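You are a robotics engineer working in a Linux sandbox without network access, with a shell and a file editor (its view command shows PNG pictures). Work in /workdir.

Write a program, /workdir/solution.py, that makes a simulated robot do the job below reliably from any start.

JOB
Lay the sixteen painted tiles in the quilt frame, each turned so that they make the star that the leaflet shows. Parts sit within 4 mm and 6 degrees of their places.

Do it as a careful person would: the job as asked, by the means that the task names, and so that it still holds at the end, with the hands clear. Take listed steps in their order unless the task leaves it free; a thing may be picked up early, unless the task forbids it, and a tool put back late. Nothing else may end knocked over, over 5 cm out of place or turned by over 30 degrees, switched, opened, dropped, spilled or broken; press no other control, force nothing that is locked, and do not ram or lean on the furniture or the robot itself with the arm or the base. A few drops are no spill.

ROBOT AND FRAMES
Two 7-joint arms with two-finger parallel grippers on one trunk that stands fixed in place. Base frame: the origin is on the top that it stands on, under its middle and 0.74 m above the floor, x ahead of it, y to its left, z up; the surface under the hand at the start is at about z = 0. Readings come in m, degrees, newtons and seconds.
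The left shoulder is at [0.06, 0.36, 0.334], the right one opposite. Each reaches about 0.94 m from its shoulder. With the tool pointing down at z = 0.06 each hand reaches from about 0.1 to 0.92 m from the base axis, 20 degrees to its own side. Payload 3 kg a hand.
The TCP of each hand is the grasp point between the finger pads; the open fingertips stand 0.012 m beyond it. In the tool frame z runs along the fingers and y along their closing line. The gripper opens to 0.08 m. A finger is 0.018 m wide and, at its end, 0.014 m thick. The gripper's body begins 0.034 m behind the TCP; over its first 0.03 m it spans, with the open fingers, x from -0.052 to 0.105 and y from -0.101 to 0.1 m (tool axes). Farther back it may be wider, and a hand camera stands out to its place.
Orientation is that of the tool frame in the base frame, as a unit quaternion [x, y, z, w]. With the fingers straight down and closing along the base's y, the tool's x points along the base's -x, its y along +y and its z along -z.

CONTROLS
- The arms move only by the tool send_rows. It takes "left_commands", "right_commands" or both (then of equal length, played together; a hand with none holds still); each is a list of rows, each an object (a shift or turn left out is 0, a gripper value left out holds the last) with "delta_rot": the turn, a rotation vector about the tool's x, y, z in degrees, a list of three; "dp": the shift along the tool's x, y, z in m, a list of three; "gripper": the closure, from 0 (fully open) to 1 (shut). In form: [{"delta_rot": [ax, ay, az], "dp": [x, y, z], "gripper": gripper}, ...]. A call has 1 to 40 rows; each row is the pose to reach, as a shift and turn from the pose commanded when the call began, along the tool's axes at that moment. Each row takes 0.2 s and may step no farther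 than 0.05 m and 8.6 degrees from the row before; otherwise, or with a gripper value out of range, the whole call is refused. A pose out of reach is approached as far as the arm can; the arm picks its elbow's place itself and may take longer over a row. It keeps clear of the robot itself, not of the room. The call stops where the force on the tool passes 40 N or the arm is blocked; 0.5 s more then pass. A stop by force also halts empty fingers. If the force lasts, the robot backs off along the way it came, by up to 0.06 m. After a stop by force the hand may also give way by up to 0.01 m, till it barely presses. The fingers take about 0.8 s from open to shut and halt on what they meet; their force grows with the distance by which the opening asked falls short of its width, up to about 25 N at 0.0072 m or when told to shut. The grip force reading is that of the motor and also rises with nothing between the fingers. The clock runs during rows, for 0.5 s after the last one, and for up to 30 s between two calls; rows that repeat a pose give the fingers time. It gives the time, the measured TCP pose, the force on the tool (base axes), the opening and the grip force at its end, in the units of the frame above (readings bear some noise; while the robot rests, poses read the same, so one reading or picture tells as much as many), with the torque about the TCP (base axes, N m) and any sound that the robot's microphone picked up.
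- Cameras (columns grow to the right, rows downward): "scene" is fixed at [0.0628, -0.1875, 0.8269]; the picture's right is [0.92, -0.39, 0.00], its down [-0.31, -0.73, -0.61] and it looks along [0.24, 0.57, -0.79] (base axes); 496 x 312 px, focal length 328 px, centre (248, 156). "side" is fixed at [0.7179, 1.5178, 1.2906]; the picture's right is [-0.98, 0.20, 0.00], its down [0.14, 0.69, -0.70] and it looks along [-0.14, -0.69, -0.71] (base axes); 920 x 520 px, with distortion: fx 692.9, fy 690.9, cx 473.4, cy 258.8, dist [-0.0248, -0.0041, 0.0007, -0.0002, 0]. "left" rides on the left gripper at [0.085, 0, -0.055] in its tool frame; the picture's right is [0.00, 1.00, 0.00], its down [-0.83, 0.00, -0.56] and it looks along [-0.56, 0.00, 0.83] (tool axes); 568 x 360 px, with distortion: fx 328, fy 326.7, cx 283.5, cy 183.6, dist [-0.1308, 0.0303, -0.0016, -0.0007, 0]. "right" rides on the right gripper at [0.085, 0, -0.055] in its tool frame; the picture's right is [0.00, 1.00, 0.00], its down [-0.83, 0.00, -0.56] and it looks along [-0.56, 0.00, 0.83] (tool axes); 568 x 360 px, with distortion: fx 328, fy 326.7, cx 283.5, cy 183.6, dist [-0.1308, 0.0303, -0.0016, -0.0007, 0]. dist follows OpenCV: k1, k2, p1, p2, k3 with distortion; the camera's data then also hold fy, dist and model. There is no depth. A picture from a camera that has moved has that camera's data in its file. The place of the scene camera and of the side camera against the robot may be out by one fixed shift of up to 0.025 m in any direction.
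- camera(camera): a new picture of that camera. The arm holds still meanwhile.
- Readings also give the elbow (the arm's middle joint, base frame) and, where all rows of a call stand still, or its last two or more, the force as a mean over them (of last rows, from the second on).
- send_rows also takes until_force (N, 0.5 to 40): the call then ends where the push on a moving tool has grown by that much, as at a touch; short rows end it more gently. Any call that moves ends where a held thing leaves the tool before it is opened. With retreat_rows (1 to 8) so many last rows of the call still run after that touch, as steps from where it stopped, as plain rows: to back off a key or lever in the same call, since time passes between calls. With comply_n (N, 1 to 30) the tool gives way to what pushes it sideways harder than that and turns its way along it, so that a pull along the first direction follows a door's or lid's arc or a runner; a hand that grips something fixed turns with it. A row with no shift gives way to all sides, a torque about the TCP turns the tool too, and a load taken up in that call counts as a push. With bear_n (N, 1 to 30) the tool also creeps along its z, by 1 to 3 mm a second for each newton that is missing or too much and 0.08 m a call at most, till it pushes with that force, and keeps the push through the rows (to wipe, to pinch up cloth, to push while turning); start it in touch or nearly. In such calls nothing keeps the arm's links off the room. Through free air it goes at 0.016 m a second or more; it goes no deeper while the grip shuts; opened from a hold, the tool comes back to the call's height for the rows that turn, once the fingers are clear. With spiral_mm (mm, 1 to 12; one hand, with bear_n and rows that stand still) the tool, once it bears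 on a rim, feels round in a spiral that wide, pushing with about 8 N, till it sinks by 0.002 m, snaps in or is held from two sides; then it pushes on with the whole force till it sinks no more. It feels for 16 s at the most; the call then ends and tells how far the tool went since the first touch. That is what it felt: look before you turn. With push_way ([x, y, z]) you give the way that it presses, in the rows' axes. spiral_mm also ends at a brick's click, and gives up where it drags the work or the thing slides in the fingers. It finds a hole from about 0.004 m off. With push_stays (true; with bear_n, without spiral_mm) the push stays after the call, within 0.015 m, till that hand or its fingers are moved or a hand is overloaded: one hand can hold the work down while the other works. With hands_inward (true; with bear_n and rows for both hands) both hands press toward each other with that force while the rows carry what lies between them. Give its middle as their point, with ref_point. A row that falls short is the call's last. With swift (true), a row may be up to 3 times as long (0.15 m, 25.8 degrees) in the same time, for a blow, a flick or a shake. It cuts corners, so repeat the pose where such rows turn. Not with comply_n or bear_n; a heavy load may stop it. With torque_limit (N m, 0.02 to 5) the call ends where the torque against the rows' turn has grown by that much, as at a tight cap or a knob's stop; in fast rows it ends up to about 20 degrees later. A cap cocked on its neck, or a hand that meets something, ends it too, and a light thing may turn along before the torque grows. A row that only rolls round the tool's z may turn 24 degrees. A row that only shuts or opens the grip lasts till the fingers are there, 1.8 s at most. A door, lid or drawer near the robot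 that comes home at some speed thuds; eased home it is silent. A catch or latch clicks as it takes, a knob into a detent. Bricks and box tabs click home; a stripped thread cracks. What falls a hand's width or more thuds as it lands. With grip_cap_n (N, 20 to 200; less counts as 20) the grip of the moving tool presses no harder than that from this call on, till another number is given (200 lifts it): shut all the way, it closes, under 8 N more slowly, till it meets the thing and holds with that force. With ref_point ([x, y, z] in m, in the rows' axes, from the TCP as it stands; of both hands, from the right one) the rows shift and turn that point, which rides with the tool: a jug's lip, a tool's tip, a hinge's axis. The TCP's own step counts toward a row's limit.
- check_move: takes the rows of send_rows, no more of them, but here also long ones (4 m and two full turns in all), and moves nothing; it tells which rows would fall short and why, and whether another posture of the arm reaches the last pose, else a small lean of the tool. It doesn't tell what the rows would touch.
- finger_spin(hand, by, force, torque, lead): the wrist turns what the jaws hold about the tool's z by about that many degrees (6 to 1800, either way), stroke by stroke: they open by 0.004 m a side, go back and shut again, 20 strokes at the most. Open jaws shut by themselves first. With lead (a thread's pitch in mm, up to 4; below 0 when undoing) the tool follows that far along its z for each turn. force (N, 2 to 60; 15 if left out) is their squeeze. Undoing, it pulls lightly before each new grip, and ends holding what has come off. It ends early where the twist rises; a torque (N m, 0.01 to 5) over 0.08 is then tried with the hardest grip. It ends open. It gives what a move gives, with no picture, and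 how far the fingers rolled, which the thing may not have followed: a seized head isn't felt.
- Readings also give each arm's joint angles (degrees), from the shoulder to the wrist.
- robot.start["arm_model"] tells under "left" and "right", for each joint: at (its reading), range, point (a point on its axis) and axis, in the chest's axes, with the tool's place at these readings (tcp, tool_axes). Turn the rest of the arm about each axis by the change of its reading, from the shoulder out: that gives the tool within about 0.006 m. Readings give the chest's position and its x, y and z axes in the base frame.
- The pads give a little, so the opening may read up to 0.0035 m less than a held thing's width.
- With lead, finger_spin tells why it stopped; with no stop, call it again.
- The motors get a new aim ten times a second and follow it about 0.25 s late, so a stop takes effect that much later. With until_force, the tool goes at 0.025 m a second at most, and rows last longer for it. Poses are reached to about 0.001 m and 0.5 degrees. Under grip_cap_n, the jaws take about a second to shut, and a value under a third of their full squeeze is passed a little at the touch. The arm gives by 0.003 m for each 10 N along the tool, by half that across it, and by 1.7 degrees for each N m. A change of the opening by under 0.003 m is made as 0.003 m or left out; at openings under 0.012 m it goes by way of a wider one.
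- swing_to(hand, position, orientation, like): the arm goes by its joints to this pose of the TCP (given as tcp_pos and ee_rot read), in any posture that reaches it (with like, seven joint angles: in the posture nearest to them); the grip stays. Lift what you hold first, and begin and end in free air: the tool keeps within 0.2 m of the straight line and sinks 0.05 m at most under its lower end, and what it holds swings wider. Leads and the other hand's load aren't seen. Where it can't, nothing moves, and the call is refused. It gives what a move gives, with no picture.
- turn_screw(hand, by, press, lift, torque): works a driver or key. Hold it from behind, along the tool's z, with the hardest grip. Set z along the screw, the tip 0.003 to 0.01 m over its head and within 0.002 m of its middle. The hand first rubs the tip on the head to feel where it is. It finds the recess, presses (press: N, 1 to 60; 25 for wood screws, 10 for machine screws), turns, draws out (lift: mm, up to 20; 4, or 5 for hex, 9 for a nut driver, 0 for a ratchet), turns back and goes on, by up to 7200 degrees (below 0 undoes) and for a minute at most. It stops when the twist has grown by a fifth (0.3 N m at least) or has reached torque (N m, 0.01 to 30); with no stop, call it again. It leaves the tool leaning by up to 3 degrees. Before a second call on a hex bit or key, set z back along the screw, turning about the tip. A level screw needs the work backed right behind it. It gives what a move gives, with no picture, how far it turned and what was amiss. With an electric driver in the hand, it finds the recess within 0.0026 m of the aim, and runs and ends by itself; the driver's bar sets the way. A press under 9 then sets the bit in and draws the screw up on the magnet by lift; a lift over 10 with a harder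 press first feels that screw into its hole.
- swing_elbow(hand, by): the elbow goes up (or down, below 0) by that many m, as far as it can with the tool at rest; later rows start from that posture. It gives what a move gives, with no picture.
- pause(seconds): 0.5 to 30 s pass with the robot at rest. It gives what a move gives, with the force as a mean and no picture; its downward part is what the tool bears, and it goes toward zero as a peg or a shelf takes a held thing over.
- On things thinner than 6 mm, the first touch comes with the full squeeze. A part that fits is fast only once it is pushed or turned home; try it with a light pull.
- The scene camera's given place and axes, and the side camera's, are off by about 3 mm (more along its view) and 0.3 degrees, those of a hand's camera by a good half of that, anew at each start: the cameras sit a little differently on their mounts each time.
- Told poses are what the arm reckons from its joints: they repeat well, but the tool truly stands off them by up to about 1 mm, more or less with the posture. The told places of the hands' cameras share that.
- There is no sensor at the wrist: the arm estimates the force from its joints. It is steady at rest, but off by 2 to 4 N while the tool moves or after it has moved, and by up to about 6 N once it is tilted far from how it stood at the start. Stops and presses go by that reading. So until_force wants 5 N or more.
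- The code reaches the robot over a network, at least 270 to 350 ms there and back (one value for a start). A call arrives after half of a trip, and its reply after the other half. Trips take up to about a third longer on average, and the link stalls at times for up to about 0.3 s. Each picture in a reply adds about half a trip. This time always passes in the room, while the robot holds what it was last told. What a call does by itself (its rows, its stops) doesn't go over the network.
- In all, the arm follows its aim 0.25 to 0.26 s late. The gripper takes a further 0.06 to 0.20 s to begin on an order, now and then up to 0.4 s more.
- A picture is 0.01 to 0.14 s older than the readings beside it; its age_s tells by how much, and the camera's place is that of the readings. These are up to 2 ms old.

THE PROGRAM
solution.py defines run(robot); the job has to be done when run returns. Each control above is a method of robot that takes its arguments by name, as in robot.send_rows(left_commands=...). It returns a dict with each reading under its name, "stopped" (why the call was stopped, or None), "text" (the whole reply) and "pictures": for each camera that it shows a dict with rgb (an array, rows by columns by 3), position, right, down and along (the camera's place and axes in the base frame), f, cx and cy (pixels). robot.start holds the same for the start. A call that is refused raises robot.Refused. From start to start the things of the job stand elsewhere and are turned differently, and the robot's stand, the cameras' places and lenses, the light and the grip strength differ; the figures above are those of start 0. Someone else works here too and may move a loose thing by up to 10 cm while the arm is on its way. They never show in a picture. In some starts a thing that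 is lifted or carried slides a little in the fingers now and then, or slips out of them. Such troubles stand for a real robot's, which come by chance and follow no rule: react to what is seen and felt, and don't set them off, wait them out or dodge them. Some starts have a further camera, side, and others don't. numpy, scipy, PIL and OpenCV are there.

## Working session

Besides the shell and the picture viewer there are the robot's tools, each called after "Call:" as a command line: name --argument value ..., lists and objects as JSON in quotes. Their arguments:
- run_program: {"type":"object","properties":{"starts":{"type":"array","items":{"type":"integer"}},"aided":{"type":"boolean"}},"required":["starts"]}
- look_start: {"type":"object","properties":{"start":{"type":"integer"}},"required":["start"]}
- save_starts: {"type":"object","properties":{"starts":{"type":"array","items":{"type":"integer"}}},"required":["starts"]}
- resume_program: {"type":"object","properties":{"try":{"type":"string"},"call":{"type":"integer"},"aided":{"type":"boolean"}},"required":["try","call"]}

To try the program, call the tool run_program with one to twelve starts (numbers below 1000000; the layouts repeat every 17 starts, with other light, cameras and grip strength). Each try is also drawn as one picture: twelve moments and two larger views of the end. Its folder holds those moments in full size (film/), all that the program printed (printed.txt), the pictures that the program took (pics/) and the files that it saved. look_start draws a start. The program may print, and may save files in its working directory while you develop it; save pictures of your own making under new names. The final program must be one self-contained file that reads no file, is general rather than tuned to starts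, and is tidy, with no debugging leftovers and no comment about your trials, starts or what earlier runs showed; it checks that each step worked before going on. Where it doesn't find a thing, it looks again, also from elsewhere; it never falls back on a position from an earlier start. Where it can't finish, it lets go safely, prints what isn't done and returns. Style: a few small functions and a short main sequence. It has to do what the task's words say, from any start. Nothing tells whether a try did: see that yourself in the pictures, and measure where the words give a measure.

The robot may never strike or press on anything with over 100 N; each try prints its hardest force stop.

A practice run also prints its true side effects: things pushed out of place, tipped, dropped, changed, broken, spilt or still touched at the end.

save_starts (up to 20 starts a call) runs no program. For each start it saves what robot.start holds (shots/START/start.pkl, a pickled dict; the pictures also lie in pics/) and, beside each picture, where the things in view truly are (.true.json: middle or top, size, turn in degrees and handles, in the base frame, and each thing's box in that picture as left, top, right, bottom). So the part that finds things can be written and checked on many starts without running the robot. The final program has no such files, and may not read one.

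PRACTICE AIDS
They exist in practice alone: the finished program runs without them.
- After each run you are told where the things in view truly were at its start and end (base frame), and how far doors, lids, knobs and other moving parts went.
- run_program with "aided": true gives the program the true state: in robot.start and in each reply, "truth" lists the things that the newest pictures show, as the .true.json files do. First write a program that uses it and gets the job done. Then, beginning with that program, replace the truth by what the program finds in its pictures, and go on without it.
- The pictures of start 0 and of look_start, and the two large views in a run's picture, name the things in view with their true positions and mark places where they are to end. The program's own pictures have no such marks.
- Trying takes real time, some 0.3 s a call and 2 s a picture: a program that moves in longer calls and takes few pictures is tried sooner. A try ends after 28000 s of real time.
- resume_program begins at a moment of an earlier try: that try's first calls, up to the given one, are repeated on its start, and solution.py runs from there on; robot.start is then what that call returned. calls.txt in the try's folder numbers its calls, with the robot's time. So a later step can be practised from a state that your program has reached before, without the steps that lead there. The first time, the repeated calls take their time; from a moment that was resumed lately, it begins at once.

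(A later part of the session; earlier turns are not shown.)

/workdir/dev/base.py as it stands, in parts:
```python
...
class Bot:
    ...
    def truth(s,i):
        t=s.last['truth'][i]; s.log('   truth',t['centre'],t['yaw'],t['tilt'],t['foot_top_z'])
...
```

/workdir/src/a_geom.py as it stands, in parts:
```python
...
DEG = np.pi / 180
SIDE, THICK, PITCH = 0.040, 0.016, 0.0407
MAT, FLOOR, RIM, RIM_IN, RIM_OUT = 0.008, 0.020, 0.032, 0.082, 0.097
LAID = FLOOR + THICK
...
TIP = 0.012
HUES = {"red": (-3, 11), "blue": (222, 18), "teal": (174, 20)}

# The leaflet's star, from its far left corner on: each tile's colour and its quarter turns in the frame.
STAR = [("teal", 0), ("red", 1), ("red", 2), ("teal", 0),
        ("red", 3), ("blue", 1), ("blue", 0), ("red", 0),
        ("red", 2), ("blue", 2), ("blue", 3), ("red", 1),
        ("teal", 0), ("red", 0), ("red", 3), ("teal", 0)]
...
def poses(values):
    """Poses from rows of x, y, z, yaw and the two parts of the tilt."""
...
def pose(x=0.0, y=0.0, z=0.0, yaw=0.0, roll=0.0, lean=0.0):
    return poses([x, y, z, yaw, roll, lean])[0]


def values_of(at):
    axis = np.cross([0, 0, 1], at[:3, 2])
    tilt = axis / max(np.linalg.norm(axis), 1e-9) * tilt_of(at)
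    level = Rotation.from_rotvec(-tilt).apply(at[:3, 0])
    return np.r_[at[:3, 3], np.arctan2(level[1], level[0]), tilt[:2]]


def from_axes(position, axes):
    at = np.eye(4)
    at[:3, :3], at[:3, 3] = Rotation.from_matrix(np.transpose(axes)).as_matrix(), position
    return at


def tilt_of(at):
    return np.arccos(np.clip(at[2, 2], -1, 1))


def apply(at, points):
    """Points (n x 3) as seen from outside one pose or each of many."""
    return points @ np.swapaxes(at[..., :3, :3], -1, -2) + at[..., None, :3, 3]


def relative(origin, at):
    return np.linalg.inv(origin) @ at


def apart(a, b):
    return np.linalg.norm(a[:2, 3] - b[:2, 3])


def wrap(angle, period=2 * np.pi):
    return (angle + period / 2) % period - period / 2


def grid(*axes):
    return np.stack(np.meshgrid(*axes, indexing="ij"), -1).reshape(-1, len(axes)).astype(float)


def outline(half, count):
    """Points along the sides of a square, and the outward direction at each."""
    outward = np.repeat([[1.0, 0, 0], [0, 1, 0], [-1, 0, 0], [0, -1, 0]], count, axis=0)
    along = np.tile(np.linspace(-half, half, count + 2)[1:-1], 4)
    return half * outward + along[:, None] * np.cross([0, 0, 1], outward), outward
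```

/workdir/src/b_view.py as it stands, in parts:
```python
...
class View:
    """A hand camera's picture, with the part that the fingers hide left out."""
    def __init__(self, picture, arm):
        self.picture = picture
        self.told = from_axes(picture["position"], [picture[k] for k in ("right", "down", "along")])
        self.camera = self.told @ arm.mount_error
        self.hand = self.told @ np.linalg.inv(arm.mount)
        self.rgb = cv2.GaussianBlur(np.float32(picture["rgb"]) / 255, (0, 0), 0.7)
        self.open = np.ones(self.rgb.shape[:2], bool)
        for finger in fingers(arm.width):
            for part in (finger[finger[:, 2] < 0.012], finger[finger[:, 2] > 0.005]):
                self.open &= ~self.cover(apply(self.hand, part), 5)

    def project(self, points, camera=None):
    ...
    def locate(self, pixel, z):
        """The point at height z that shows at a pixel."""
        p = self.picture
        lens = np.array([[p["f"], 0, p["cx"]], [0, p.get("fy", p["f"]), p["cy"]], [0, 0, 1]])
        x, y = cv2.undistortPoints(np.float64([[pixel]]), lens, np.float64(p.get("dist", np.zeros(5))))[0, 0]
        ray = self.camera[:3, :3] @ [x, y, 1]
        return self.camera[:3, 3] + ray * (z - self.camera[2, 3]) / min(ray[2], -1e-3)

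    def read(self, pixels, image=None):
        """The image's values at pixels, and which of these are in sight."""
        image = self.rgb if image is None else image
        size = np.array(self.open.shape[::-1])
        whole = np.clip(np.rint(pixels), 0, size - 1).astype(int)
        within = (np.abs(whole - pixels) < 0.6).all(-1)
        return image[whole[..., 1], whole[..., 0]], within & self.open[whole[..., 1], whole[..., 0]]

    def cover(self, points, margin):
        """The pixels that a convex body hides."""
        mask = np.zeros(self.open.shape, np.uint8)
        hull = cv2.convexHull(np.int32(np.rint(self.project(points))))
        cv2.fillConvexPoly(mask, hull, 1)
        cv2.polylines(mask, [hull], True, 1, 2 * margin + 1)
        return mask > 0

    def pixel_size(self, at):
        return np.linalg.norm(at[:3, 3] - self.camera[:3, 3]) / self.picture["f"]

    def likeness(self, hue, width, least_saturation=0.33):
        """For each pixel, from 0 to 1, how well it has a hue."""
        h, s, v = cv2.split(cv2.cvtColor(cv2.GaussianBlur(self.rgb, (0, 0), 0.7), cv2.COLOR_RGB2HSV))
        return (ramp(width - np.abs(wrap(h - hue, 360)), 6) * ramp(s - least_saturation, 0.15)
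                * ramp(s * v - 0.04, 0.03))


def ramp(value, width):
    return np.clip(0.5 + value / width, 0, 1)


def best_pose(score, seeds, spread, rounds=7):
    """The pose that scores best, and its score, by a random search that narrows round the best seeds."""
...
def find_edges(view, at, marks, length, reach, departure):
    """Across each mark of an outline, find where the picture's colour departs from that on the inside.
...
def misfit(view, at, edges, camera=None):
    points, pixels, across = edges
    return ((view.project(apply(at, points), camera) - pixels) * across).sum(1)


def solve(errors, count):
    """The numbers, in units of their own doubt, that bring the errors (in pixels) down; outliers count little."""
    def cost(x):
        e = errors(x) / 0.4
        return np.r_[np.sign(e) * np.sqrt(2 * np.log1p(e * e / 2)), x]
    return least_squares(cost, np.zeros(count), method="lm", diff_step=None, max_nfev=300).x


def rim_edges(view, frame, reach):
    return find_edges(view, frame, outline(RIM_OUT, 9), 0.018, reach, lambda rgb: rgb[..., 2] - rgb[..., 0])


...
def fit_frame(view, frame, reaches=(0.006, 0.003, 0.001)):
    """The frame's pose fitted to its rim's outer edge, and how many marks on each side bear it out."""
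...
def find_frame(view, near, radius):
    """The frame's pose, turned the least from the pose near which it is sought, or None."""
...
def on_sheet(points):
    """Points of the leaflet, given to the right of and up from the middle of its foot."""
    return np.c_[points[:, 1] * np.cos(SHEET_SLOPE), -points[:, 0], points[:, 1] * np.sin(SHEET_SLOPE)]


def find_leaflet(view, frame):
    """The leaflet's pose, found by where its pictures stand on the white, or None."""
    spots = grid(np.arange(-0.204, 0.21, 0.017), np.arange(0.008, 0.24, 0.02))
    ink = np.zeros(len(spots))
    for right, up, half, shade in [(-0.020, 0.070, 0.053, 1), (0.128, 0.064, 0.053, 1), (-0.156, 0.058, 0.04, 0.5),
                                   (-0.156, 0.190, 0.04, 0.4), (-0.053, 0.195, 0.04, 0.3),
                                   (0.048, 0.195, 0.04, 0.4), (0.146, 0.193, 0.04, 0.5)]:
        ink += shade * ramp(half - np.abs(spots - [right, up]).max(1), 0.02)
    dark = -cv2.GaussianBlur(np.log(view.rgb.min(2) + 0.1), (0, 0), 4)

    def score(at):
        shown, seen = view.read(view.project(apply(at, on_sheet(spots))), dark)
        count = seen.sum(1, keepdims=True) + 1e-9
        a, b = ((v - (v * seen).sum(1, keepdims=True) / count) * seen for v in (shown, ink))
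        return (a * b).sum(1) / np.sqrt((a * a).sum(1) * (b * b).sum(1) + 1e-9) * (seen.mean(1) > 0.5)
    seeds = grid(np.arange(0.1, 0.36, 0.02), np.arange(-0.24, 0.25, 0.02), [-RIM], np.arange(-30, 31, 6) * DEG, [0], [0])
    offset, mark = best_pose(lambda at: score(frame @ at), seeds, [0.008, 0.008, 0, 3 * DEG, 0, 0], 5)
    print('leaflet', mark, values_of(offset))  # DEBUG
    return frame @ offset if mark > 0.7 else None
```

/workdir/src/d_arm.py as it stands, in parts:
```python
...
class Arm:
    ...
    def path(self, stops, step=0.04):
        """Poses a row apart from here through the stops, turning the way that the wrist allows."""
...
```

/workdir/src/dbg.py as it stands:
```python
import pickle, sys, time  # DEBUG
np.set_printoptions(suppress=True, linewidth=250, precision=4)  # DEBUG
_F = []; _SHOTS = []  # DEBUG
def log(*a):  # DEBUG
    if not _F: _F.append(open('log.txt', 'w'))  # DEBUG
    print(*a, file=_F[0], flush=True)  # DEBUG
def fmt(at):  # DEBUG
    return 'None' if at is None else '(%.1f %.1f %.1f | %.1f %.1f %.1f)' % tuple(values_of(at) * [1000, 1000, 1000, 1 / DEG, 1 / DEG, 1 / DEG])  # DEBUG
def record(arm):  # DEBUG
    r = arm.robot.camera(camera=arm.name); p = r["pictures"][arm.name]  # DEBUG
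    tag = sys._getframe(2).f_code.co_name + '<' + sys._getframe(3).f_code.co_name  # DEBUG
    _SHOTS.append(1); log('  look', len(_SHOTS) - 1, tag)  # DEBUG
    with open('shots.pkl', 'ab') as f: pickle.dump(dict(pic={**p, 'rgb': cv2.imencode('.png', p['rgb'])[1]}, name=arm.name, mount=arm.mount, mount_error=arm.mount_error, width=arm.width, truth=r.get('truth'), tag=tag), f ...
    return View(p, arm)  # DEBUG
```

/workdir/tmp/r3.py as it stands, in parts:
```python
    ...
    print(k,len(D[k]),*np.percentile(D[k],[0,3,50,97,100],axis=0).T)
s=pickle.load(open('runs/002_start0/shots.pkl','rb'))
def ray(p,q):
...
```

```bash
cd /workdir; sed -i "s/    print('leaflet', mark, values_of(offset))  # DEBUG/    log('leaflet', mark, fmt(offset))  # DEBUG/" src/b_view.py
cat > src/c_tiles.py <<'E'

def fit_mount(views, frame):
    """The error of a camera's given place on its hand, and the frame's pose, from several views of the frame."""
    def guess(x):
        error = from_axes(x[:3] * [0.002, 0.002, 0.003], Rotation.from_rotvec(x[3:6] * 0.25 * DEG).as_matrix())
        return error, frame @ pose(x[6] * 0.01, x[7] * 0.01, 0, x[8] * 3 * DEG)

    def errors(x):
        error, at = guess(x)
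        wider = np.diag([1 + x[9] * 0.002] * 2 + [1, 1])
        return np.concatenate([misfit(v, at @ wider, e, v.told @ error) for v, e in zip(views, edges)])
    edges = [rim_edges(view, fit_frame(view, frame)[0], 0.002) for view in views]
    best = solve(errors, 10)
    log('mount', best, len(errors(best)), np.percentile(np.abs(errors(best)), [50, 80]))  # DEBUG
    return guess(best) if np.percentile(np.abs(errors(best)), 80) < 1.2 else None


@dataclass(eq=False)
class Tile:
    colour: str
    at: np.ndarray
    failures: int = 0


def corners(at):
    return apply(at, grid([-SIDE / 2, SIDE / 2], [-SIDE / 2, SIDE / 2], [0, -THICK]))


def tile_marks(colour, count):
    """Marks along the edges of a tile's top and along the line between its two colours."""
    points, outward = outline(SIDE / 2, count)
    if colour == "teal":
        return points, outward
    diagonal = np.outer(np.linspace(-0.3, 0.3, count) * SIDE, [1, -1, 0])
    return np.vstack([points, diagonal]), np.vstack([outward, np.tile([-0.7071, -0.7071, 0], (count, 1))])


def tile_score(view, colour, near):
    """A function that tells, from 0 to 1, how much poses look like the top of a tile of that colour."""
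    dark = view.likeness(*HUES[colour])
    light = {"teal": dark, "blue": view.likeness(54, 16, 0.22),
             "red": ramp(view.rgb.min(2) / (view.rgb.max(2) + 0.01) - 0.55, 0.15)}[colour]
    image = np.dstack([np.log(view.rgb + 0.08), dark, light])
    points, outward = tile_marks(colour, 6)
    inset = max(0.0015, 2 * view.pixel_size(near))
    field = grid(*[np.linspace(-0.0135, 0.0135, 4)] * 2, [0])
    inside = np.vstack([points - outward * inset, field[np.abs(field.sum(1)) > 0.001]])
    spots, is_dark = np.vstack([inside, points + outward * inset]), inside.sum(1) > 0

    def score(at):
        shown, seen = view.read(view.project(apply(at, spots)), image)
        inner, outer = shown[:, :len(inside)], shown[:, len(inside):]
        own = np.where(is_dark[:, None], *(np.median(inner[:, half, :3], 1, keepdims=True) for half in (is_dark, ~is_dark)))
        paint = np.where(is_dark, inner[..., 3], inner[..., 4]) / (1 + ((inner[..., :3] - own) ** 2).sum(2) / 0.5)
        step = np.linalg.norm(inner[:, :len(points), :3] - outer[..., :3], axis=2)
        paint[:, :len(points)] *= np.where(seen[:, len(inside):], step / (step + 0.15), 0.5)
        paint = np.where(seen[:, :len(inside)], paint, 0.35)
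        return np.sqrt(paint[:, is_dark].mean(1) * paint[:, ~is_dark].mean(1))
    return score


def fit_tile(view, colour, at, doubt, reaches=(0.002, 0.001)):
    """A tile's pose fitted to the edges of its top, and the share of its outline that bears it out.

    doubt tells how far off the given pose may be, in the tile's own x, y, z, yaw, roll and lean."""
    def departure(rgb):
        change = np.linalg.norm(rgb - rgb[:, :5].mean(1, keepdims=True), axis=2)
        return change

    marks, fitted = tile_marks(colour, 6), at
    for reach in reaches:
        edges = find_edges(view, fitted, marks, 0.005, reach, departure)
        fitted = at @ pose(*solve(lambda x: misfit(view, at @ pose(*x * doubt), edges), 6) * doubt)
    return fitted, (np.abs(misfit(view, fitted, edges)) < 1).sum() / len(marks[0])


LOOSE = np.array([0.005, 0.005, 0.005, 8 * DEG, 8 * DEG, 8 * DEG])


def tile_at(view, colour, pixel, heights):
    """The pose of the tile whose dark colour shows round a pixel, or None."""
    seeds = np.array([np.r_[view.locate(pixel, z), yaw * DEG, roll * DEG, lean * DEG] for z in heights
                      for yaw in range(0, 90 if colour == "teal" else 360, 10)
                      for roll, lean in [(0, 0), (15, 0), (-15, 0), (0, 15), (0, -15)]])
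    if colour != "teal":
        seeds[:, :2] = apply(poses(seeds), np.array([[-SIDE / 6, -SIDE / 6, 0]]))[:, 0, :2]
    away = (seeds[0, :3] - view.camera[:3, 3]) * [1, 1, 0] / view.camera[2, 3]
    seeds = np.vstack([seeds + np.r_[away * depth, 0, 0, 0] for depth in (0, 0.004, 0.008)])
    score = tile_score(view, colour, pose(*seeds[0]))
    rough, mark = best_pose(score, seeds, [0.003, 0.003, 0.002, 6 * DEG, 7 * DEG, 7 * DEG])
    at, support = fit_tile(view, colour, rough, LOOSE)
    tile_at.info = mark, score(at[None])[0], support, rough  # DEBUG
    return at if mark > 0.5 and support > 0.5 else None


def blobs(view, colour, hidden):
    """The middles of the patches of a dark tile colour that are large enough."""
    mask = np.uint8((view.likeness(*HUES[colour]) > 0.5) & view.open & ~hidden)
    _, _, stats, middles = cv2.connectedComponentsWithStats(cv2.morphologyEx(mask, cv2.MORPH_OPEN, np.ones((3, 3))))
    for area, pixel in sorted(zip(stats[1:, 4], middles[1:]), key=lambda blob: -blob[0]):
        size = view.pixel_size(pose(*view.locate(pixel, MAT + THICK)))
        if size < 0.0022 and 0.1 < area * (size / SIDE) ** 2 < 5:
            yield pixel

E
cat > dev/mk.sh <<'E'
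cd /workdir; cat src/a_geom.py src/dbg.py src/b_view.py src/c_tiles.py src/d_arm.py $(ls src/e_*.py src/f_*.py 2>/dev/null) > dev/lib.py
E
cat > dev/off.py <<'E'
import sys,os,glob; sys.path.insert(0,'/workdir/dev')
import lib
from lib import *
lib.log=print
class A: pass
def load(d):
    S=[]
    with open(d+'/shots.pkl','rb') as f:
        while True:
            try: s=pickle.load(f)
            except EOFError: break
            S.append(s)
    return S
def view(s,err=None):
    a=A(); a.mount=s['mount']; a.mount_error=s['mount_error'] if err is None else err; a.width=s['width']
    return View({**s['pic'],'rgb':cv2.imdecode(s['pic']['rgb'],-1)},a)
def draw(v,things=(),scale=1,gamma=.7,txt=''):
    im=np.uint8(255*(v.picture['rgb'][...,::-1]/255.)**gamma); im=cv2.resize(im,None,fx=scale,fy=scale,interpolation=cv2.INTER_CUBIC)
    for at,h,c in things:
        q=(v.project(apply(at,np.array([[h,-h,0],[h,h,0],[-h,h,0],[-h,-h,0],[h,-h,0]]+([[-h,h,0]] if h<.05 else []))))+.5)*scale-.5
        cv2.polylines(im,[np.int32(q*16)],False,c,1,cv2.LINE_AA,4)
    im=im[::-1,::-1].copy(); cv2.putText(im,txt,(4,im.shape[0]-6),0,.6,(0,255,0),2)
    return im
def sheet(I,n,f='/workdir/tmp/a.png'):
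    I=list(I)+[I[0]*0]*(-len(I)%n); cv2.imwrite(f,np.vstack([np.hstack(I[k:k+n]) for k in range(0,len(I),n)]))
def versus(colour,at,truth):
    c=apply(at,np.array([[0,0,-.008]]))[0]
    i=min([i for i in range(16) if STAR[i][0]==colour],key=lambda i:np.linalg.norm(c-truth[i]['centre'])); t=truth[i]
    return i,(c-t['centre'])*1000,wrap(np.arctan2(at[1,0],at[0,0])/DEG-t['yaw'],90 if colour=='teal' else 360),tilt_of(at)/DEG-t['tilt']
E
cat > tmp/t.py <<'E'
import sys; sys.path.insert(0,'dev')
from off import *
bad=[]
for d in sorted(glob.glob('runs/005*')):
    S=load(d); V=[view(s) for s in S[:11]]
    frame=find_frame(V[0],pose(.5,.36,0,-45*DEG),.25)
    t=time.time(); err,frame=fit_mount(V[6:11],frame); print(d,fmt(frame),time.time()-t)
    print('  ',[tuple(np.round(values_of(relative(frame,fit_frame(view(s,err),frame)[0]))[[0,1,3]]*[1000,1000,57],1).tolist()) for s in S[2:11]])
    VR=[view(s) for s in S if s['name']=='right'][:3]
    errR,fr=fit_mount(VR,frame); print('   right',fmt(relative(frame,fr)))
    E={'near':[],'far':[],'right':[]}
    for k,s in enumerate(S):
        v=view(s,err if s['name']=='left' else errR)
        for i,t in enumerate(s['truth']):
            at=pose(*np.add(t['centre'],[0,0,.008]),t['yaw']*DEG); col=STAR[i][0]
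            if not v.read(v.project(corners(at)))[1].all() or v.pixel_size(at)>.002: continue
            q=v.project(at[:3,3]); B=[b for b in blobs(v,col,~v.open) if np.linalg.norm(b-q)*v.pixel_size(at)<.035]
            if not B: print('   noblob',k,i); bad.append((v,at,None,f'{d[-2:]} {k} {i}')); continue
            f=tile_at(v,col,B[0],[.024])
            if f is None: print('   nofit',k,i,np.round(tile_at.info[:3],2)); bad.append((v,at,tile_at.info[3],f'{d[-2:]} {k} {i} nofit')); continue
            j,dp,dy,dt=versus(col,f,s['truth'])
            grp='right' if s['name']=='right' else 'near' if v.pixel_size(at)<.00055 else 'far'
            E[grp].append([*dp,dy,dt,*tile_at.info[:3]])
            if np.abs(dp).max()>(2.5 if grp=='near' else 12) or abs(dy)>5 or abs(dt)>6: print('   off',k,i,grp,np.round(E[grp][-1],2),'%.2f'%(v.pixel_size(at)*328)); bad.append((v,at,f,f'{d[-2:]} {k} {i}'))
    for g in E: print('  ',g,len(E[g]),np.round(np.mean(E[g],0),2),np.round(np.std(E[g],0),2))
I=[]
for v,at,f,txt in bad[:40]:
    sc=min(4,v.pixel_size(at)/.0004); im=draw(v,[(f,.02,(0,255,0))] if f is not None else [],sc); q=(np.array([568,360])-v.project(at[:3,3]))*sc
    im=cv2.getRectSubPix(im,(200,200),tuple(map(float,q))); cv2.putText(im,txt,(2,14),0,.5,(0,255,0),1); I.append(im)
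sheet(I,8)
E
sh dev/mk.sh; time python3 tmp/t.py > tmp/o.txt; grep -v 'off\|nofit\|noblob' tmp/o.txt; grep -c off tmp/o.txt; grep -c 'nofit' tmp/o.txt; grep -c noblob tmp/o.txt; grep off tmp/o.txt | head -20
```

```text
mount [-0.032   0.4627  0.2702 -0.2839 -1.1449  0.1693 -0.121   0.1955  0.0815 -0.6922] 131 [0.1316 0.2202]
runs/005_start11 (371.3 267.6 32.0 | -44.7 0.0 0.0) 0.11513638496398926
   [(0.1, 0.1, 0.1), (0.2, -0.2, 0.1), (-0.0, -0.0, -0.2), (-0.1, -0.2, -0.0), (-0.0, 0.3, 0.0), (-0.1, -0.1, -0.1), (-0.0, -0.3, -0.0), (0.1, 0.0, 0.1), (-0.3, 0.1, -0.1)]
mount [ 0.3526  1.1067  0.1611 -0.2305 -0.402  -0.7864  0.0592 -0.209  -0.1311  0.2696] 101 [0.0941 0.1797]
   right (0.6 -2.1 0.0 | -0.4 0.0 0.0)
   near 8 [0.41 2.35 1.15 0.05 2.77 0.83 0.81 0.95] [1.11 1.21 0.78 0.64 5.89 0.04 0.04 0.11]
   far 65 [2.08 1.5  0.58 0.42 0.78 0.91 0.89 0.97] [1.57 1.99 1.79 0.42 0.55 0.02 0.04 0.05]
   right 20 [ 0.65 -0.86  1.57 -0.02  0.63  0.9   0.89  0.97] [1.14 1.91 1.84 0.43 0.38 0.02 0.03 0.07]
mount [ 0.0667 -0.3175 -0.2854  0.0234  0.693   0.1468  0.1953 -0.0052  0.0021  0.116 ] 131 [0.1703 0.3128]
runs/005_start12 (476.4 300.0 32.0 | -44.8 0.0 0.0) 0.12507104873657227
   [(0.9, 0.1, 0.2), (0.7, -0.4, 0.0), (0.2, 0.1, -0.2), (0.4, 0.1, -0.1), (-0.0, 0.1, -0.0), (-0.1, 0.1, -0.0), (-0.0, -0.3, 0.0), (0.1, -0.0, 0.1), (-0.2, -0.0, 0.0)]
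mount [-0.1794  0.9076 -0.9588  0.1889 -0.7826 -0.0074 -0.1923  0.1915 -0.0669 -0.6719] 83 [0.102  0.1915]
   right (-1.9 1.9 0.0 | -0.2 0.0 0.0)
   near 18 [ 0.17 -0.89  1.84 -0.16  1.06  0.81  0.79  0.92] [1.23 1.44 0.93 0.84 3.58 0.05 0.06 0.12]
   far 61 [ 0.89 -1.97  2.18  0.18  0.57  0.88  0.86  0.93] [2.7  2.01 1.7  0.53 1.12 0.03 0.05 0.07]
   right 19 [ 0.73 -0.15  1.86 -0.25 -0.06  0.87  0.86  0.94] [2.11 2.4  2.12 0.82 3.13 0.07 0.07 0.09]
mount [-0.2017  0.6567 -0.1511  0.1297 -0.7026  0.9435  0.2038  0.2214  0.0868 -0.7595] 132 [0.1161 0.2261]
runs/005_start15 (476.9 301.9 32.0 | -45.1 0.0 0.0) 0.1518726348876953
   [(0.4, -0.1, 0.1), (0.0, -0.2, 0.0), (0.2, 0.2, -0.1), (0.2, -0.1, -0.0), (-0.0, 0.2, -0.0), (-0.5, -0.0, -0.0), (-0.0, -0.1, 0.0), (0.2, 0.0, 0.1), (-0.4, 0.0, -0.1)]
mount [-0.0375  0.4009 -0.8643  0.5449 -0.5011  0.3496 -0.0633 -0.1652  0.0533 -0.3556] 101 [0.0948 0.1644]
   right (-0.6 -1.7 0.0 | 0.2 0.0 0.0)
   near 8 [ 1.27 -0.14  1.66 -0.22  0.63  0.77  0.75  0.99] [0.37 0.57 0.54 0.55 0.73 0.08 0.08 0.02]
   far 62 [ 1.35 -0.7   1.64  0.15  0.83  0.89  0.87  0.94] [1.76 2.09 2.85 0.46 0.82 0.02 0.04 0.05]
   right 19 [-0.07 -1.69  2.38  0.17  0.62  0.88  0.86  0.94] [1.57 3.07 2.85 0.5  0.7  0.03 0.04 0.05]
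mount [ 0.264  -0.0439 -0.5272  0.782   0.3069 -1.0915  0.1665  0.2573 -0.064  -0.5692] 132 [0.1998 0.4156]
runs/005_start2 (547.1 372.5 32.0 | -45.2 0.0 0.0) 0.19210433959960938
   [(0.3, -0.2, 0.1), (-0.1, -0.1, 0.0), (-0.1, 0.0, -0.2), (0.0, 0.2, -0.1), (-0.1, 0.2, 0.0), (-0.5, 0.0, -0.0), (-0.0, -0.5, -0.0), (0.4, 0.1, 0.1), (-1.0, -0.0, -0.0)]
mount [ 0.0587  0.0025 -0.0206  0.0529 -0.5843 -0.1993 -0.0229 -0.0843 -0.014  -0.1051] 101 [0.087  0.1748]
   right (-0.2 -0.8 0.0 | -0.0 0.0 0.0)
   near 10 [ 0.77  0.05  1.52 -0.31  0.34  0.82  0.8   0.98] [0.4  0.51 0.51 0.22 0.25 0.08 0.08 0.04]
   far 53 [ 0.48 -0.46  1.83  0.26  0.94  0.86  0.81  0.95] [1.86 1.77 2.07 4.   1.83 0.06 0.1  0.07]
   right 20 [ 0.36 -1.09  2.22 -0.99  1.05  0.85  0.81  0.96] [2.23 1.48 1.62 3.04 2.95 0.07 0.09 0.08]
mount [-0.8994  0.1022 -0.7357 -0.4072 -0.8251 -0.8222  0.1379 -0.1197 -0.1111  0.2911] 132 [0.197  0.4081]
runs/005_start3 (406.1 229.2 32.0 | -45.4 0.0 0.0) 0.14001679420471191
   [(-0.4, -0.6, 0.0), (-0.8, -0.0, 0.0), (0.3, -0.7, -0.1), (0.2, -1.2, -0.2), (0.0, -0.2, -0.0), (0.1, -0.4, -0.0), (0.0, 0.1, 0.0), (-0.1, 0.2, -0.0), (0.2, 0.1, -0.0)]
mount [ 0.2102  0.9973 -0.3868  0.0262 -1.2958 -0.6814 -0.3196  0.0879 -0.0018 -0.5938] 100 [0.1235 0.2347]
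   right (-3.2 0.9 0.0 | -0.0 0.0 0.0)
   near 15 [ 0.83 -1.59  0.61  0.85  3.12  0.84  0.82  0.95] [2.29 1.28 1.14 3.1  7.1  0.05 0.06 0.11]
   far 59 [ 0.99 -2.48  1.47 -0.14  0.77  0.9   0.88  0.95] [1.75 1.75 2.1  0.46 0.76 0.04 0.05 0.08]
   right 17 [-0.82  0.19  2.02 -0.04  0.74  0.88  0.87  0.94] [1.2  2.47 1.49 0.36 0.94 0.05 0.05 0.08]
mount [ 0.222  -0.5527 -0.9155  0.3145  0.412  -0.4761 -0.0242 -0.0617 -0.0502 -0.8764] 123 [0.1171 0.2226]
runs/005_start7 (405.9 373.3 32.0 | -45.1 0.0 0.0) 0.11446619033813477
   [(-0.2, -0.2, 0.2), (-0.2, 0.1, 0.1), (-0.4, -0.1, -0.0), (-0.3, 0.4, 0.1), (0.0, 0.2, 0.0), (-0.5, -0.1, -0.0), (-0.0, 0.0, 0.0), (0.2, 0.1, 0.1), (-0.0, -0.0, -0.0)]
mount [-0.3208  0.971   0.23   -0.452  -0.3918 -0.078  -0.0491 -0.0692  0.0903  0.0555] 99 [0.178  0.4236]
   right (-0.5 -0.7 0.0 | 0.3 0.0 0.0)
   near 6 [0.41 0.31 1.23 0.01 0.16 0.86 0.84 1.  ] [0.22 0.25 0.23 0.37 0.31 0.05 0.05 0.  ]
   far 60 [ 1.18  1.16  0.85 -0.21  0.87  0.9   0.88  0.94] [1.96 3.64 1.94 1.28 1.18 0.04 0.06 0.09]
   right 18 [ 0.01 -0.26  1.64  0.37  0.95  0.9   0.88  0.97] [1.27 2.79 1.85 0.4  0.76 0.02 0.04 0.06]
16
5
2
   off 12 0 near [-2.34  5.39 -0.78 -1.41 18.33  0.81  0.78  0.67] 0.14
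   off 4 3 far [13.21  9.42  5.19  1.88 -6.33  0.79  0.71  0.83] 0.57
   off 12 3 near [ 3.79  2.04  4.45 -2.51 -6.26  0.82  0.77  0.79] 0.14
   off 12 10 near [-2.25  3.91  3.43 -2.41 14.21  0.76  0.72  0.53] 0.14
   off 16 14 near [-0.49 -1.42  2.57  0.11  0.96  0.7   0.68  1.  ] 0.14
   off 20 13 near [ 1.35 -1.55  2.6   0.41  0.34  0.81  0.76  1.  ] 0.14
   off 26 15 right [  6.92  -4.37   5.65  -3.17 -12.88   0.73   0.72   0.96] 0.30
   off 0 1 far [-2.38 -4.89 14.45 -0.79  3.29  0.79  0.75  1.  ] 0.44
   off 3 11 far [ 5.8  -7.67  6.08 28.81 -9.22  0.68  0.49  0.57] 0.58
   off 19 6 right [  9.01   2.59  -1.56 -14.1   13.41   0.68   0.61   0.67] 0.56
   off 11 3 near [ 7.13 -0.66  0.51  3.02 20.42  0.83  0.81  0.75] 0.14
   off 12 12 near [ 0.75 -3.11  1.59  0.03  0.61  0.81  0.79  1.  ] 0.14
   off 13 12 near [ 4.35  2.27 -2.76 12.02 21.95  0.78  0.75  0.62] 0.18
   off 19 7 near [ 1.23 -3.1   0.5  -0.73  0.81  0.83  0.8   1.  ] 0.14
   off 19 13 near [ 1.06 -3.18  2.34 -0.22  0.28  0.82  0.81  0.97] 0.16
   off 7 2 far [-7.3  26.14  3.08 -9.47  8.78  0.73  0.66  0.53] 0.45
real	0m43.718s
user	0m43.749s
sys	0m0.832s
```

View /workdir/tmp/a.png

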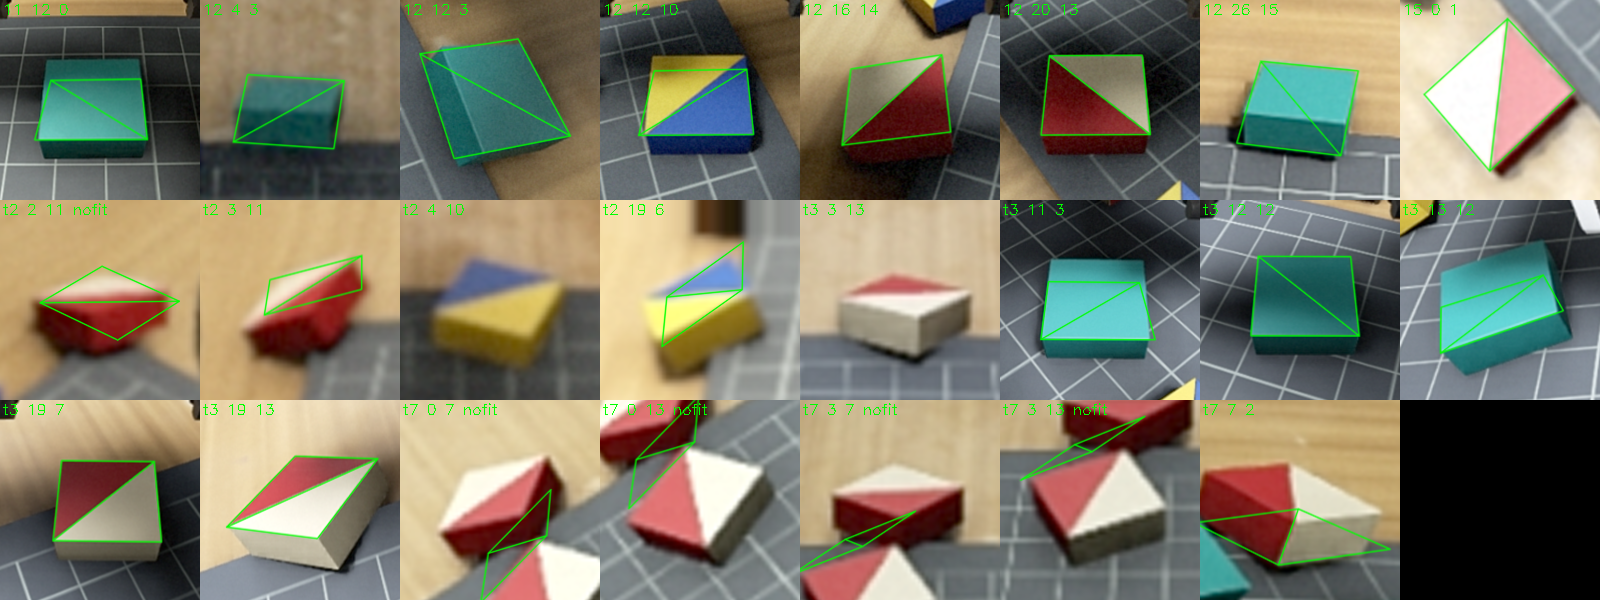

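```bash
cd /workdir; sed -i 's/= 0.008, 0.020, 0.032, 0.082, 0.097/= 0.008, 0.020, 0.030, 0.082, 0.097/' src/a_geom.py
python3 - <<'E'
s=open('src/c_tiles.py').read()
a=s.index('def tile_score'); 
s=s[:a]+'''def tile_score(view, colour, near):
    """A function that tells, from 0 to 1, how much poses look like a tile of that colour."""
    image, inset = view.paints(colour), max(0.0015, 1.7 * view.pixel_size(near))
    points, outward = tile_marks(colour, 6)
    field = grid(*[np.linspace(-0.012, 0.012, 3)] * 2, [0])
    inside = np.vstack([points - outward * inset, field[np.abs(field.sum(1)) > 0.001]])
    is_dark = inside.sum(1) > 0
    rim, way = outline(SIDE / 2, 4)
    rim, way = (part[(rim.sum(1) > 0) | (colour == "teal")] for part in (rim, way))

    def read(at, spots):
        return view.read(view.project(apply(at, spots)), image)

    def top(at):
        (inner, seen), (outer, seen_outer) = read(at, inside), read(at, points + outward * inset)
        own = np.where(is_dark[:, None], *(np.median(inner[:, k, :3], 1, keepdims=True) for k in (is_dark, ~is_dark)))
        paint = np.where(is_dark, inner[..., 3], inner[..., 4]) / (1 + ((inner[..., :3] - own) ** 2).sum(2))
        step = np.linalg.norm(inner[:, :len(points), :3] - outer[..., :3], axis=2)
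        paint[:, :len(points)] *= np.where(seen_outer, step / (step + 0.15), 0.6)
        paint = np.where(seen, paint, 0.4)
        return np.sqrt(paint[:, is_dark].mean(1) * paint[:, ~is_dark].mean(1))

    def flanks(at):
        eye = np.einsum("nij,ni->nj", at[:, :3, :3], view.camera[:3, 3] - at[:, :3, 3])
        facing = eye @ way.T > SIDE / 2
        drop = facing[..., None] * np.array([0, 0, -THICK])
        side, seen = read(at, rim + drop * 0.6)
        faults = (1 - side[..., 5]) * seen * facing
        for margin in (inset, inset + 0.004):
            beyond, seen = read(at, rim + drop + way * margin)
            faults = faults + beyond[..., 3] * seen
        return np.exp(-0.5 * faults.mean(1)) * (eye[:, 2] > 0.2 * np.linalg.norm(eye, axis=1))
    return lambda at: top(at) * flanks(at)


def fit_tile(view, colour, at, doubt=LOOSE):
    """A tile's pose fitted to the edges of its top, and from 0 to 1 how well the picture bears it out.

    doubt tells how far off the given pose may be, in the tile's own x, y, z, yaw, roll and lean."""
    marks, fitted = tile_marks(colour, 6), at
    for reach in (0.0025, 0.0015, 0.0007):
        edges = find_edges(view, fitted, marks, 0.005, reach,
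                           lambda rgb: np.linalg.norm(rgb - rgb[:, :5].mean(1, keepdims=True), axis=2))
        fitted = at @ pose(*solve(lambda x: misfit(view, at @ pose(*x * doubt), edges), 6) * doubt)
    agreed = (np.abs(misfit(view, fitted, edges)) < 1).sum()
    in_sight = view.read(view.project(apply(fitted, marks[0])))[1].sum()
    fit_tile.info = tile_score(view, colour, at)(fitted[None])[0], agreed / max(in_sight, 12)  # DEBUG
    return fitted, tile_score(view, colour, at)(fitted[None])[0] * np.sqrt(agreed / max(in_sight, 12))


def tile_at(view, colour, pixel, heights):
    """The pose of the tile whose dark colour shows round a pixel, and how sure it is."""
    seeds = np.array([np.r_[view.locate(pixel, z - depth)[:2], z, yaw * DEG, 0, 0] for z in heights
                      for depth in (0, 0.004, 0.008) for yaw in range(0, 90 if colour == "teal" else 360, 10)])
    if colour != "teal":
        seeds[:, :2] = apply(poses(seeds), np.array([[-SIDE / 6, -SIDE / 6, 0]]))[:, 0, :2]
    score = tile_score(view, colour, pose(*seeds[0]))
    tilted = (seeds[:, None] + grid([0], [0], [0], [0], *[[-13 * DEG, 0, 13 * DEG]] * 2)).reshape(-1, 6)
    guesses = [best_pose(score, seeds, [0.004, 0.004, 0.001, 6 * DEG, 0, 0], 4)[0],
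               best_pose(score, tilted, [0.004, 0.004, 0.002, 6 * DEG, 7 * DEG, 7 * DEG])[0]]
    return max((fit_tile(view, colour, guess) for guess in guesses), key=lambda fit: fit[1])


def find_tiles(view, hidden, frame):
    """The tiles that show outside the hidden pixels."""
    tiles = []
    for colour in HUES:
        mask = np.uint8((view.paints(colour)[..., 3] > 0.5) & view.open & ~hidden)
        for _ in range(14):
            depth = cv2.distanceTransform(np.pad(mask, 1), cv2.DIST_L2, 3)[1:-1, 1:-1]
            _, thickness, _, peak = cv2.minMaxLoc(depth)
            if thickness < 2:
                break
            spot = pose(*view.locate(peak, MAT + THICK))
            size = view.pixel_size(spot)
            patch = cv2.circle(np.zeros_like(mask), peak, int(0.03 / min(size, 0.002)), 1, -1) & mask
            labels = cv2.connectedComponents(patch)[1]
            patch = labels == labels[peak[::-1]]
            if size < 0.0022 and 0.003 < thickness * size < 0.032:
                heights = [THICK, MAT + THICK] + [LAID, LAID + THICK] * bool(apart(spot, frame) < 0.17)
                at, sure = tile_at(view, colour, np.argwhere(patch).mean(0)[::-1], heights)
                if sure > SURE and view.read(view.project(corners(at)))[1].mean() > 0.7:
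                    tiles.append(Tile(colour, at))
                    tiles[-1].sure = sure  # DEBUG
                    patch = view.cover(corners(at), 3)
            mask[patch] = 0
            cv2.circle(mask, peak, int(thickness), 0, -1)
    return tiles

'''
open('src/c_tiles.py','w').write(s)
s=open('src/b_view.py').read()
s=s.replace('''

def ramp(''','''
    def paints(self, colour):
        """For each pixel its log colour and its likeness to a tile's dark half, light half and shaded side."""
        if colour not in self.layers:
            dark, brightest = self.likeness(*HUES[colour]), self.rgb.max(2)
            light = {"teal": dark, "blue": self.likeness(54, 16, 0.2),
                     "red": ramp(self.rgb.min(2) / (brightest + 0.01) - 0.55, 0.15)}[colour]
            shaded = np.maximum(dark, 0.8 * ramp(0.14 - brightest, 0.08))
            self.layers[colour] = np.dstack([np.log(self.rgb + 0.08), dark, light, shaded])
        return self.layers[colour]


def ramp(''').replace("        self.picture = picture\n","        self.picture, self.layers = picture, {}\n").replace("least_saturation=0.33","least_saturation=0.3")
open('src/b_view.py','w').write(s)
s=open('src/a_geom.py').read()
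s=s.replace('''"teal": (174, 20)}
''','''"teal": (174, 20)}
LOOSE = np.array([0.005, 0.005, 0.005, 8 * DEG, 8 * DEG, 8 * DEG])
SURE = 0.35
''')
open('src/a_geom.py','w').write(s)
E
cat > tmp/t.py <<'E'
import sys; sys.path.insert(0,'dev')
from off import *
lib.log=lambda *a:0
bad=[];n=0
for d in sorted(glob.glob('runs/005*')):
    S=load(d); V=[view(s) for s in S[:11]]
    frame=find_frame(V[0],pose(.5,.36,0,-45*DEG),.25); leaf=find_leaflet(V[1],frame)
    err,frame=fit_mount(V[6:11],frame)
    VR=[view(s) for s in S if s['name']=='right'][:3]
    errR,fr=fit_mount(VR,frame)
    E={'near':[],'far':[],'right':[]}
    for k,s in enumerate(S):
        v=view(s,err if s['name']=='left' else errR)
        hid=np.zeros(v.open.shape,bool)
        for a in grid(np.arange(-.22,.2,.055),np.arange(0,.3,.05)):
            P=apply(leaf,on_sheet(a+grid([0,.055],[0,.05])))
            if ((P-v.camera[:3,3])@v.camera[:3,2]).min()>.02: hid|=v.cover(P,2)
        found=set();n+=1
        for t in find_tiles(v,hid,frame):
            j,dp,dy,dt=versus(t.colour,t.at,s['truth'])
            grp='right' if s['name']=='right' else 'near' if v.pixel_size(t.at)<.00055 else 'far'
            if np.abs(dp).max()<30: found.add(j)
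            if np.abs(dp).max()>(4 if grp=='near' else 12) or abs(dy)>5 or abs(dt)>6: print('   off',d[-2:],k,j,grp,np.round([*dp,dy,dt,t.sure],2),'%.2f'%(v.pixel_size(t.at)*328)); bad.append((v,t.at,t.at,f'{d[-2:]} {k} {j} {t.colour} {t.sure:.2f}'))
            else: E[grp].append([*dp,dy,dt,t.sure])
        for i,t in enumerate(s['truth']):
            at=pose(*np.add(t['centre'],[0,0,.008]),t['yaw']*DEG)
            if v.read(v.project(corners(at)))[1].all() and v.pixel_size(at)<.002 and i not in found: print('   miss',d[-2:],k,i); bad.append((v,at,None,f'{d[-2:]} {k} {i} miss'))
    for g in E: print('  ',g,len(E[g]),np.round(np.mean(E[g],0),2),np.round(np.std(E[g],0),2),np.round(np.min(E[g],0)[-1],2))
print(n)
I=[]
for v,at,f,txt in bad[:32]:
    sc=min(4,v.pixel_size(at)/.0004); im=draw(v,[(f,.02,(0,255,0))] if f is not None else [],sc); q=(np.array([568,360])-v.project(at[:3,3]))*sc
    im=cv2.getRectSubPix(im,(200,200),tuple(map(float,q))); cv2.putText(im,txt,(2,14),0,.5,(0,255,0),1); I.append(im)
sheet(I,8)
E
sh dev/mk.sh; time python3 tmp/t.py > tmp/o.txt; grep -v 'off\|miss' tmp/o.txt; grep -c off tmp/o.txt; grep -c 'miss' tmp/o.txt; grep off tmp/o.txt | head -20
```

```text
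   near 11 [1.08 1.92 0.25 0.21 0.43 0.82] [0.64 0.46 0.29 0.32 0.24 0.02] 0.79
   far 79 [ 2.44  2.08 -1.57  0.21  0.99  0.8 ] [2.36 2.37 2.73 0.49 0.81 0.09] 0.49
   right 28 [ 2.55  0.85 -2.22 -0.08  1.1   0.8 ] [4.02 3.02 2.95 0.58 0.9  0.06] 0.63
   near 20 [ 0.2  -1.36 -0.19  0.08  0.54  0.79] [0.75 0.7  0.61 0.28 0.55 0.06] 0.64
   far 72 [ 1.01 -1.02 -0.48  0.16  0.75  0.74] [2.33 2.23 3.13 0.51 0.98 0.1 ] 0.43
   right 27 [ 0.67  1.64 -1.63 -0.04  0.52  0.76] [2.56 2.96 2.57 0.69 1.16 0.11] 0.42
   near 8 [ 1.28 -0.09 -0.   -0.21  0.6   0.76] [0.47 0.79 0.52 0.56 0.76 0.07] 0.64
   far 74 [ 1.51  0.54 -1.5   0.14  0.87  0.74] [2.9  2.69 3.32 0.48 1.15 0.11] 0.41
   right 23 [ 0.75  0.65 -1.25  0.27  0.57  0.75] [2.96 3.15 2.67 0.65 1.21 0.08] 0.6
   near 11 [ 0.87 -0.15 -0.24 -0.31  0.36  0.81] [0.23 0.61 0.47 0.21 0.32 0.06] 0.69
   far 71 [ 0.43  0.37 -0.96 -0.25  1.07  0.68] [2.84 2.84 3.6  0.7  1.34 0.13] 0.38
   right 22 [ 0.98 -0.29 -0.6  -0.12  0.58  0.74] [3.53 2.86 3.2  0.91 0.83 0.11] 0.47
   near 17 [-0.17 -2.01 -0.94 -0.25  0.46  0.82] [1.62 0.87 0.81 0.34 0.49 0.05] 0.73
   far 69 [ 1.1  -2.32 -1.78 -0.2   0.67  0.78] [2.99 2.65 3.09 0.51 1.07 0.1 ] 0.47
   right 22 [-0.62  1.95 -1.25 -0.12  0.52  0.78] [2.37 2.63 2.11 0.34 0.88 0.09] 0.6
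   near 7 [ 0.59 -0.06 -0.34 -0.08  0.2   0.82] [0.22 0.24 0.28 0.36 0.41 0.1 ] 0.59
   far 77 [ 1.15  1.52 -1.67 -0.12  0.59  0.77] [1.77 2.29 2.13 0.44 0.7  0.09] 0.51
   right 25 [ 0.96  2.15 -2.13  0.31  1.04  0.74] [3.   3.43 2.48 0.49 1.05 0.08] 0.59
146
40
2
   off 11 6 2 far [25.17 35.63  1.59 96.82 -0.23  0.41] 0.50
   off 11 6 15 far [ 6.28  2.53 -2.32 -0.44 11.96  0.67] 0.37
   off 11 7 14 far [ -14.05  -29.36   -0.5  -124.24   28.56    0.36] 0.31
   off 11 8 11 far [  4.77 -17.39   2.4  -95.8   21.71   0.49] 0.36
   off 11 8 9 far [14.14 10.29 -7.51  1.59  2.37  0.61] 0.53
   off 11 17 7 near [  4.47  36.36   4.39 138.64  38.95   0.38] 0.17
   off 11 18 6 right [ 10.43   9.55 -10.03  -3.01   6.09   0.38] 0.62
   off 11 20 14 right [ 1.39 -3.3  -2.5  -2.96  6.83  0.56] 0.47
   off 12 2 11 far [-21.93 -11.03   2.28 124.76  15.8    0.42] 0.51
   off 12 4 3 far [16.49 13.55  6.63  1.08 -7.01  0.58] 0.55
   off 12 5 3 far [ 7.78  1.32 -3.2  -0.92 -6.17  0.63] 0.55
   off 12 6 3 far [15.46 11.75 -5.3   0.73 -4.2   0.43] 0.54
   off 12 8 9 far [ 2.18 -0.09 -5.95 -2.2   9.23  0.38] 0.53
   off 12 10 0 far [  1.1  -11.8   -9.13   3.5    6.05   0.73] 0.23
   off 12 14 0 far [-7.16  1.89 -9.44 -6.65 11.41  0.54] 0.20
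   off 12 15 11 far [-13.87 -13.56 -11.97 111.41  35.16   0.36] 0.36
   off 12 17 6 far [  2.49 -17.49   9.     7.82   0.02   0.66] 0.20
   off 12 25 14 right [  17.43   -5.88   -3.22 -135.15   -7.3     0.39] 0.47
   off 15 0 3 far [  7.23   7.14 -12.44  14.52  37.64   0.59] 0.55
   off 15 1 2 far [ 23.24   4.22   2.39 136.27   5.66   0.36] 0.49
real	1m55.855s
user	1m55.412s
sys	0m1.108s
```

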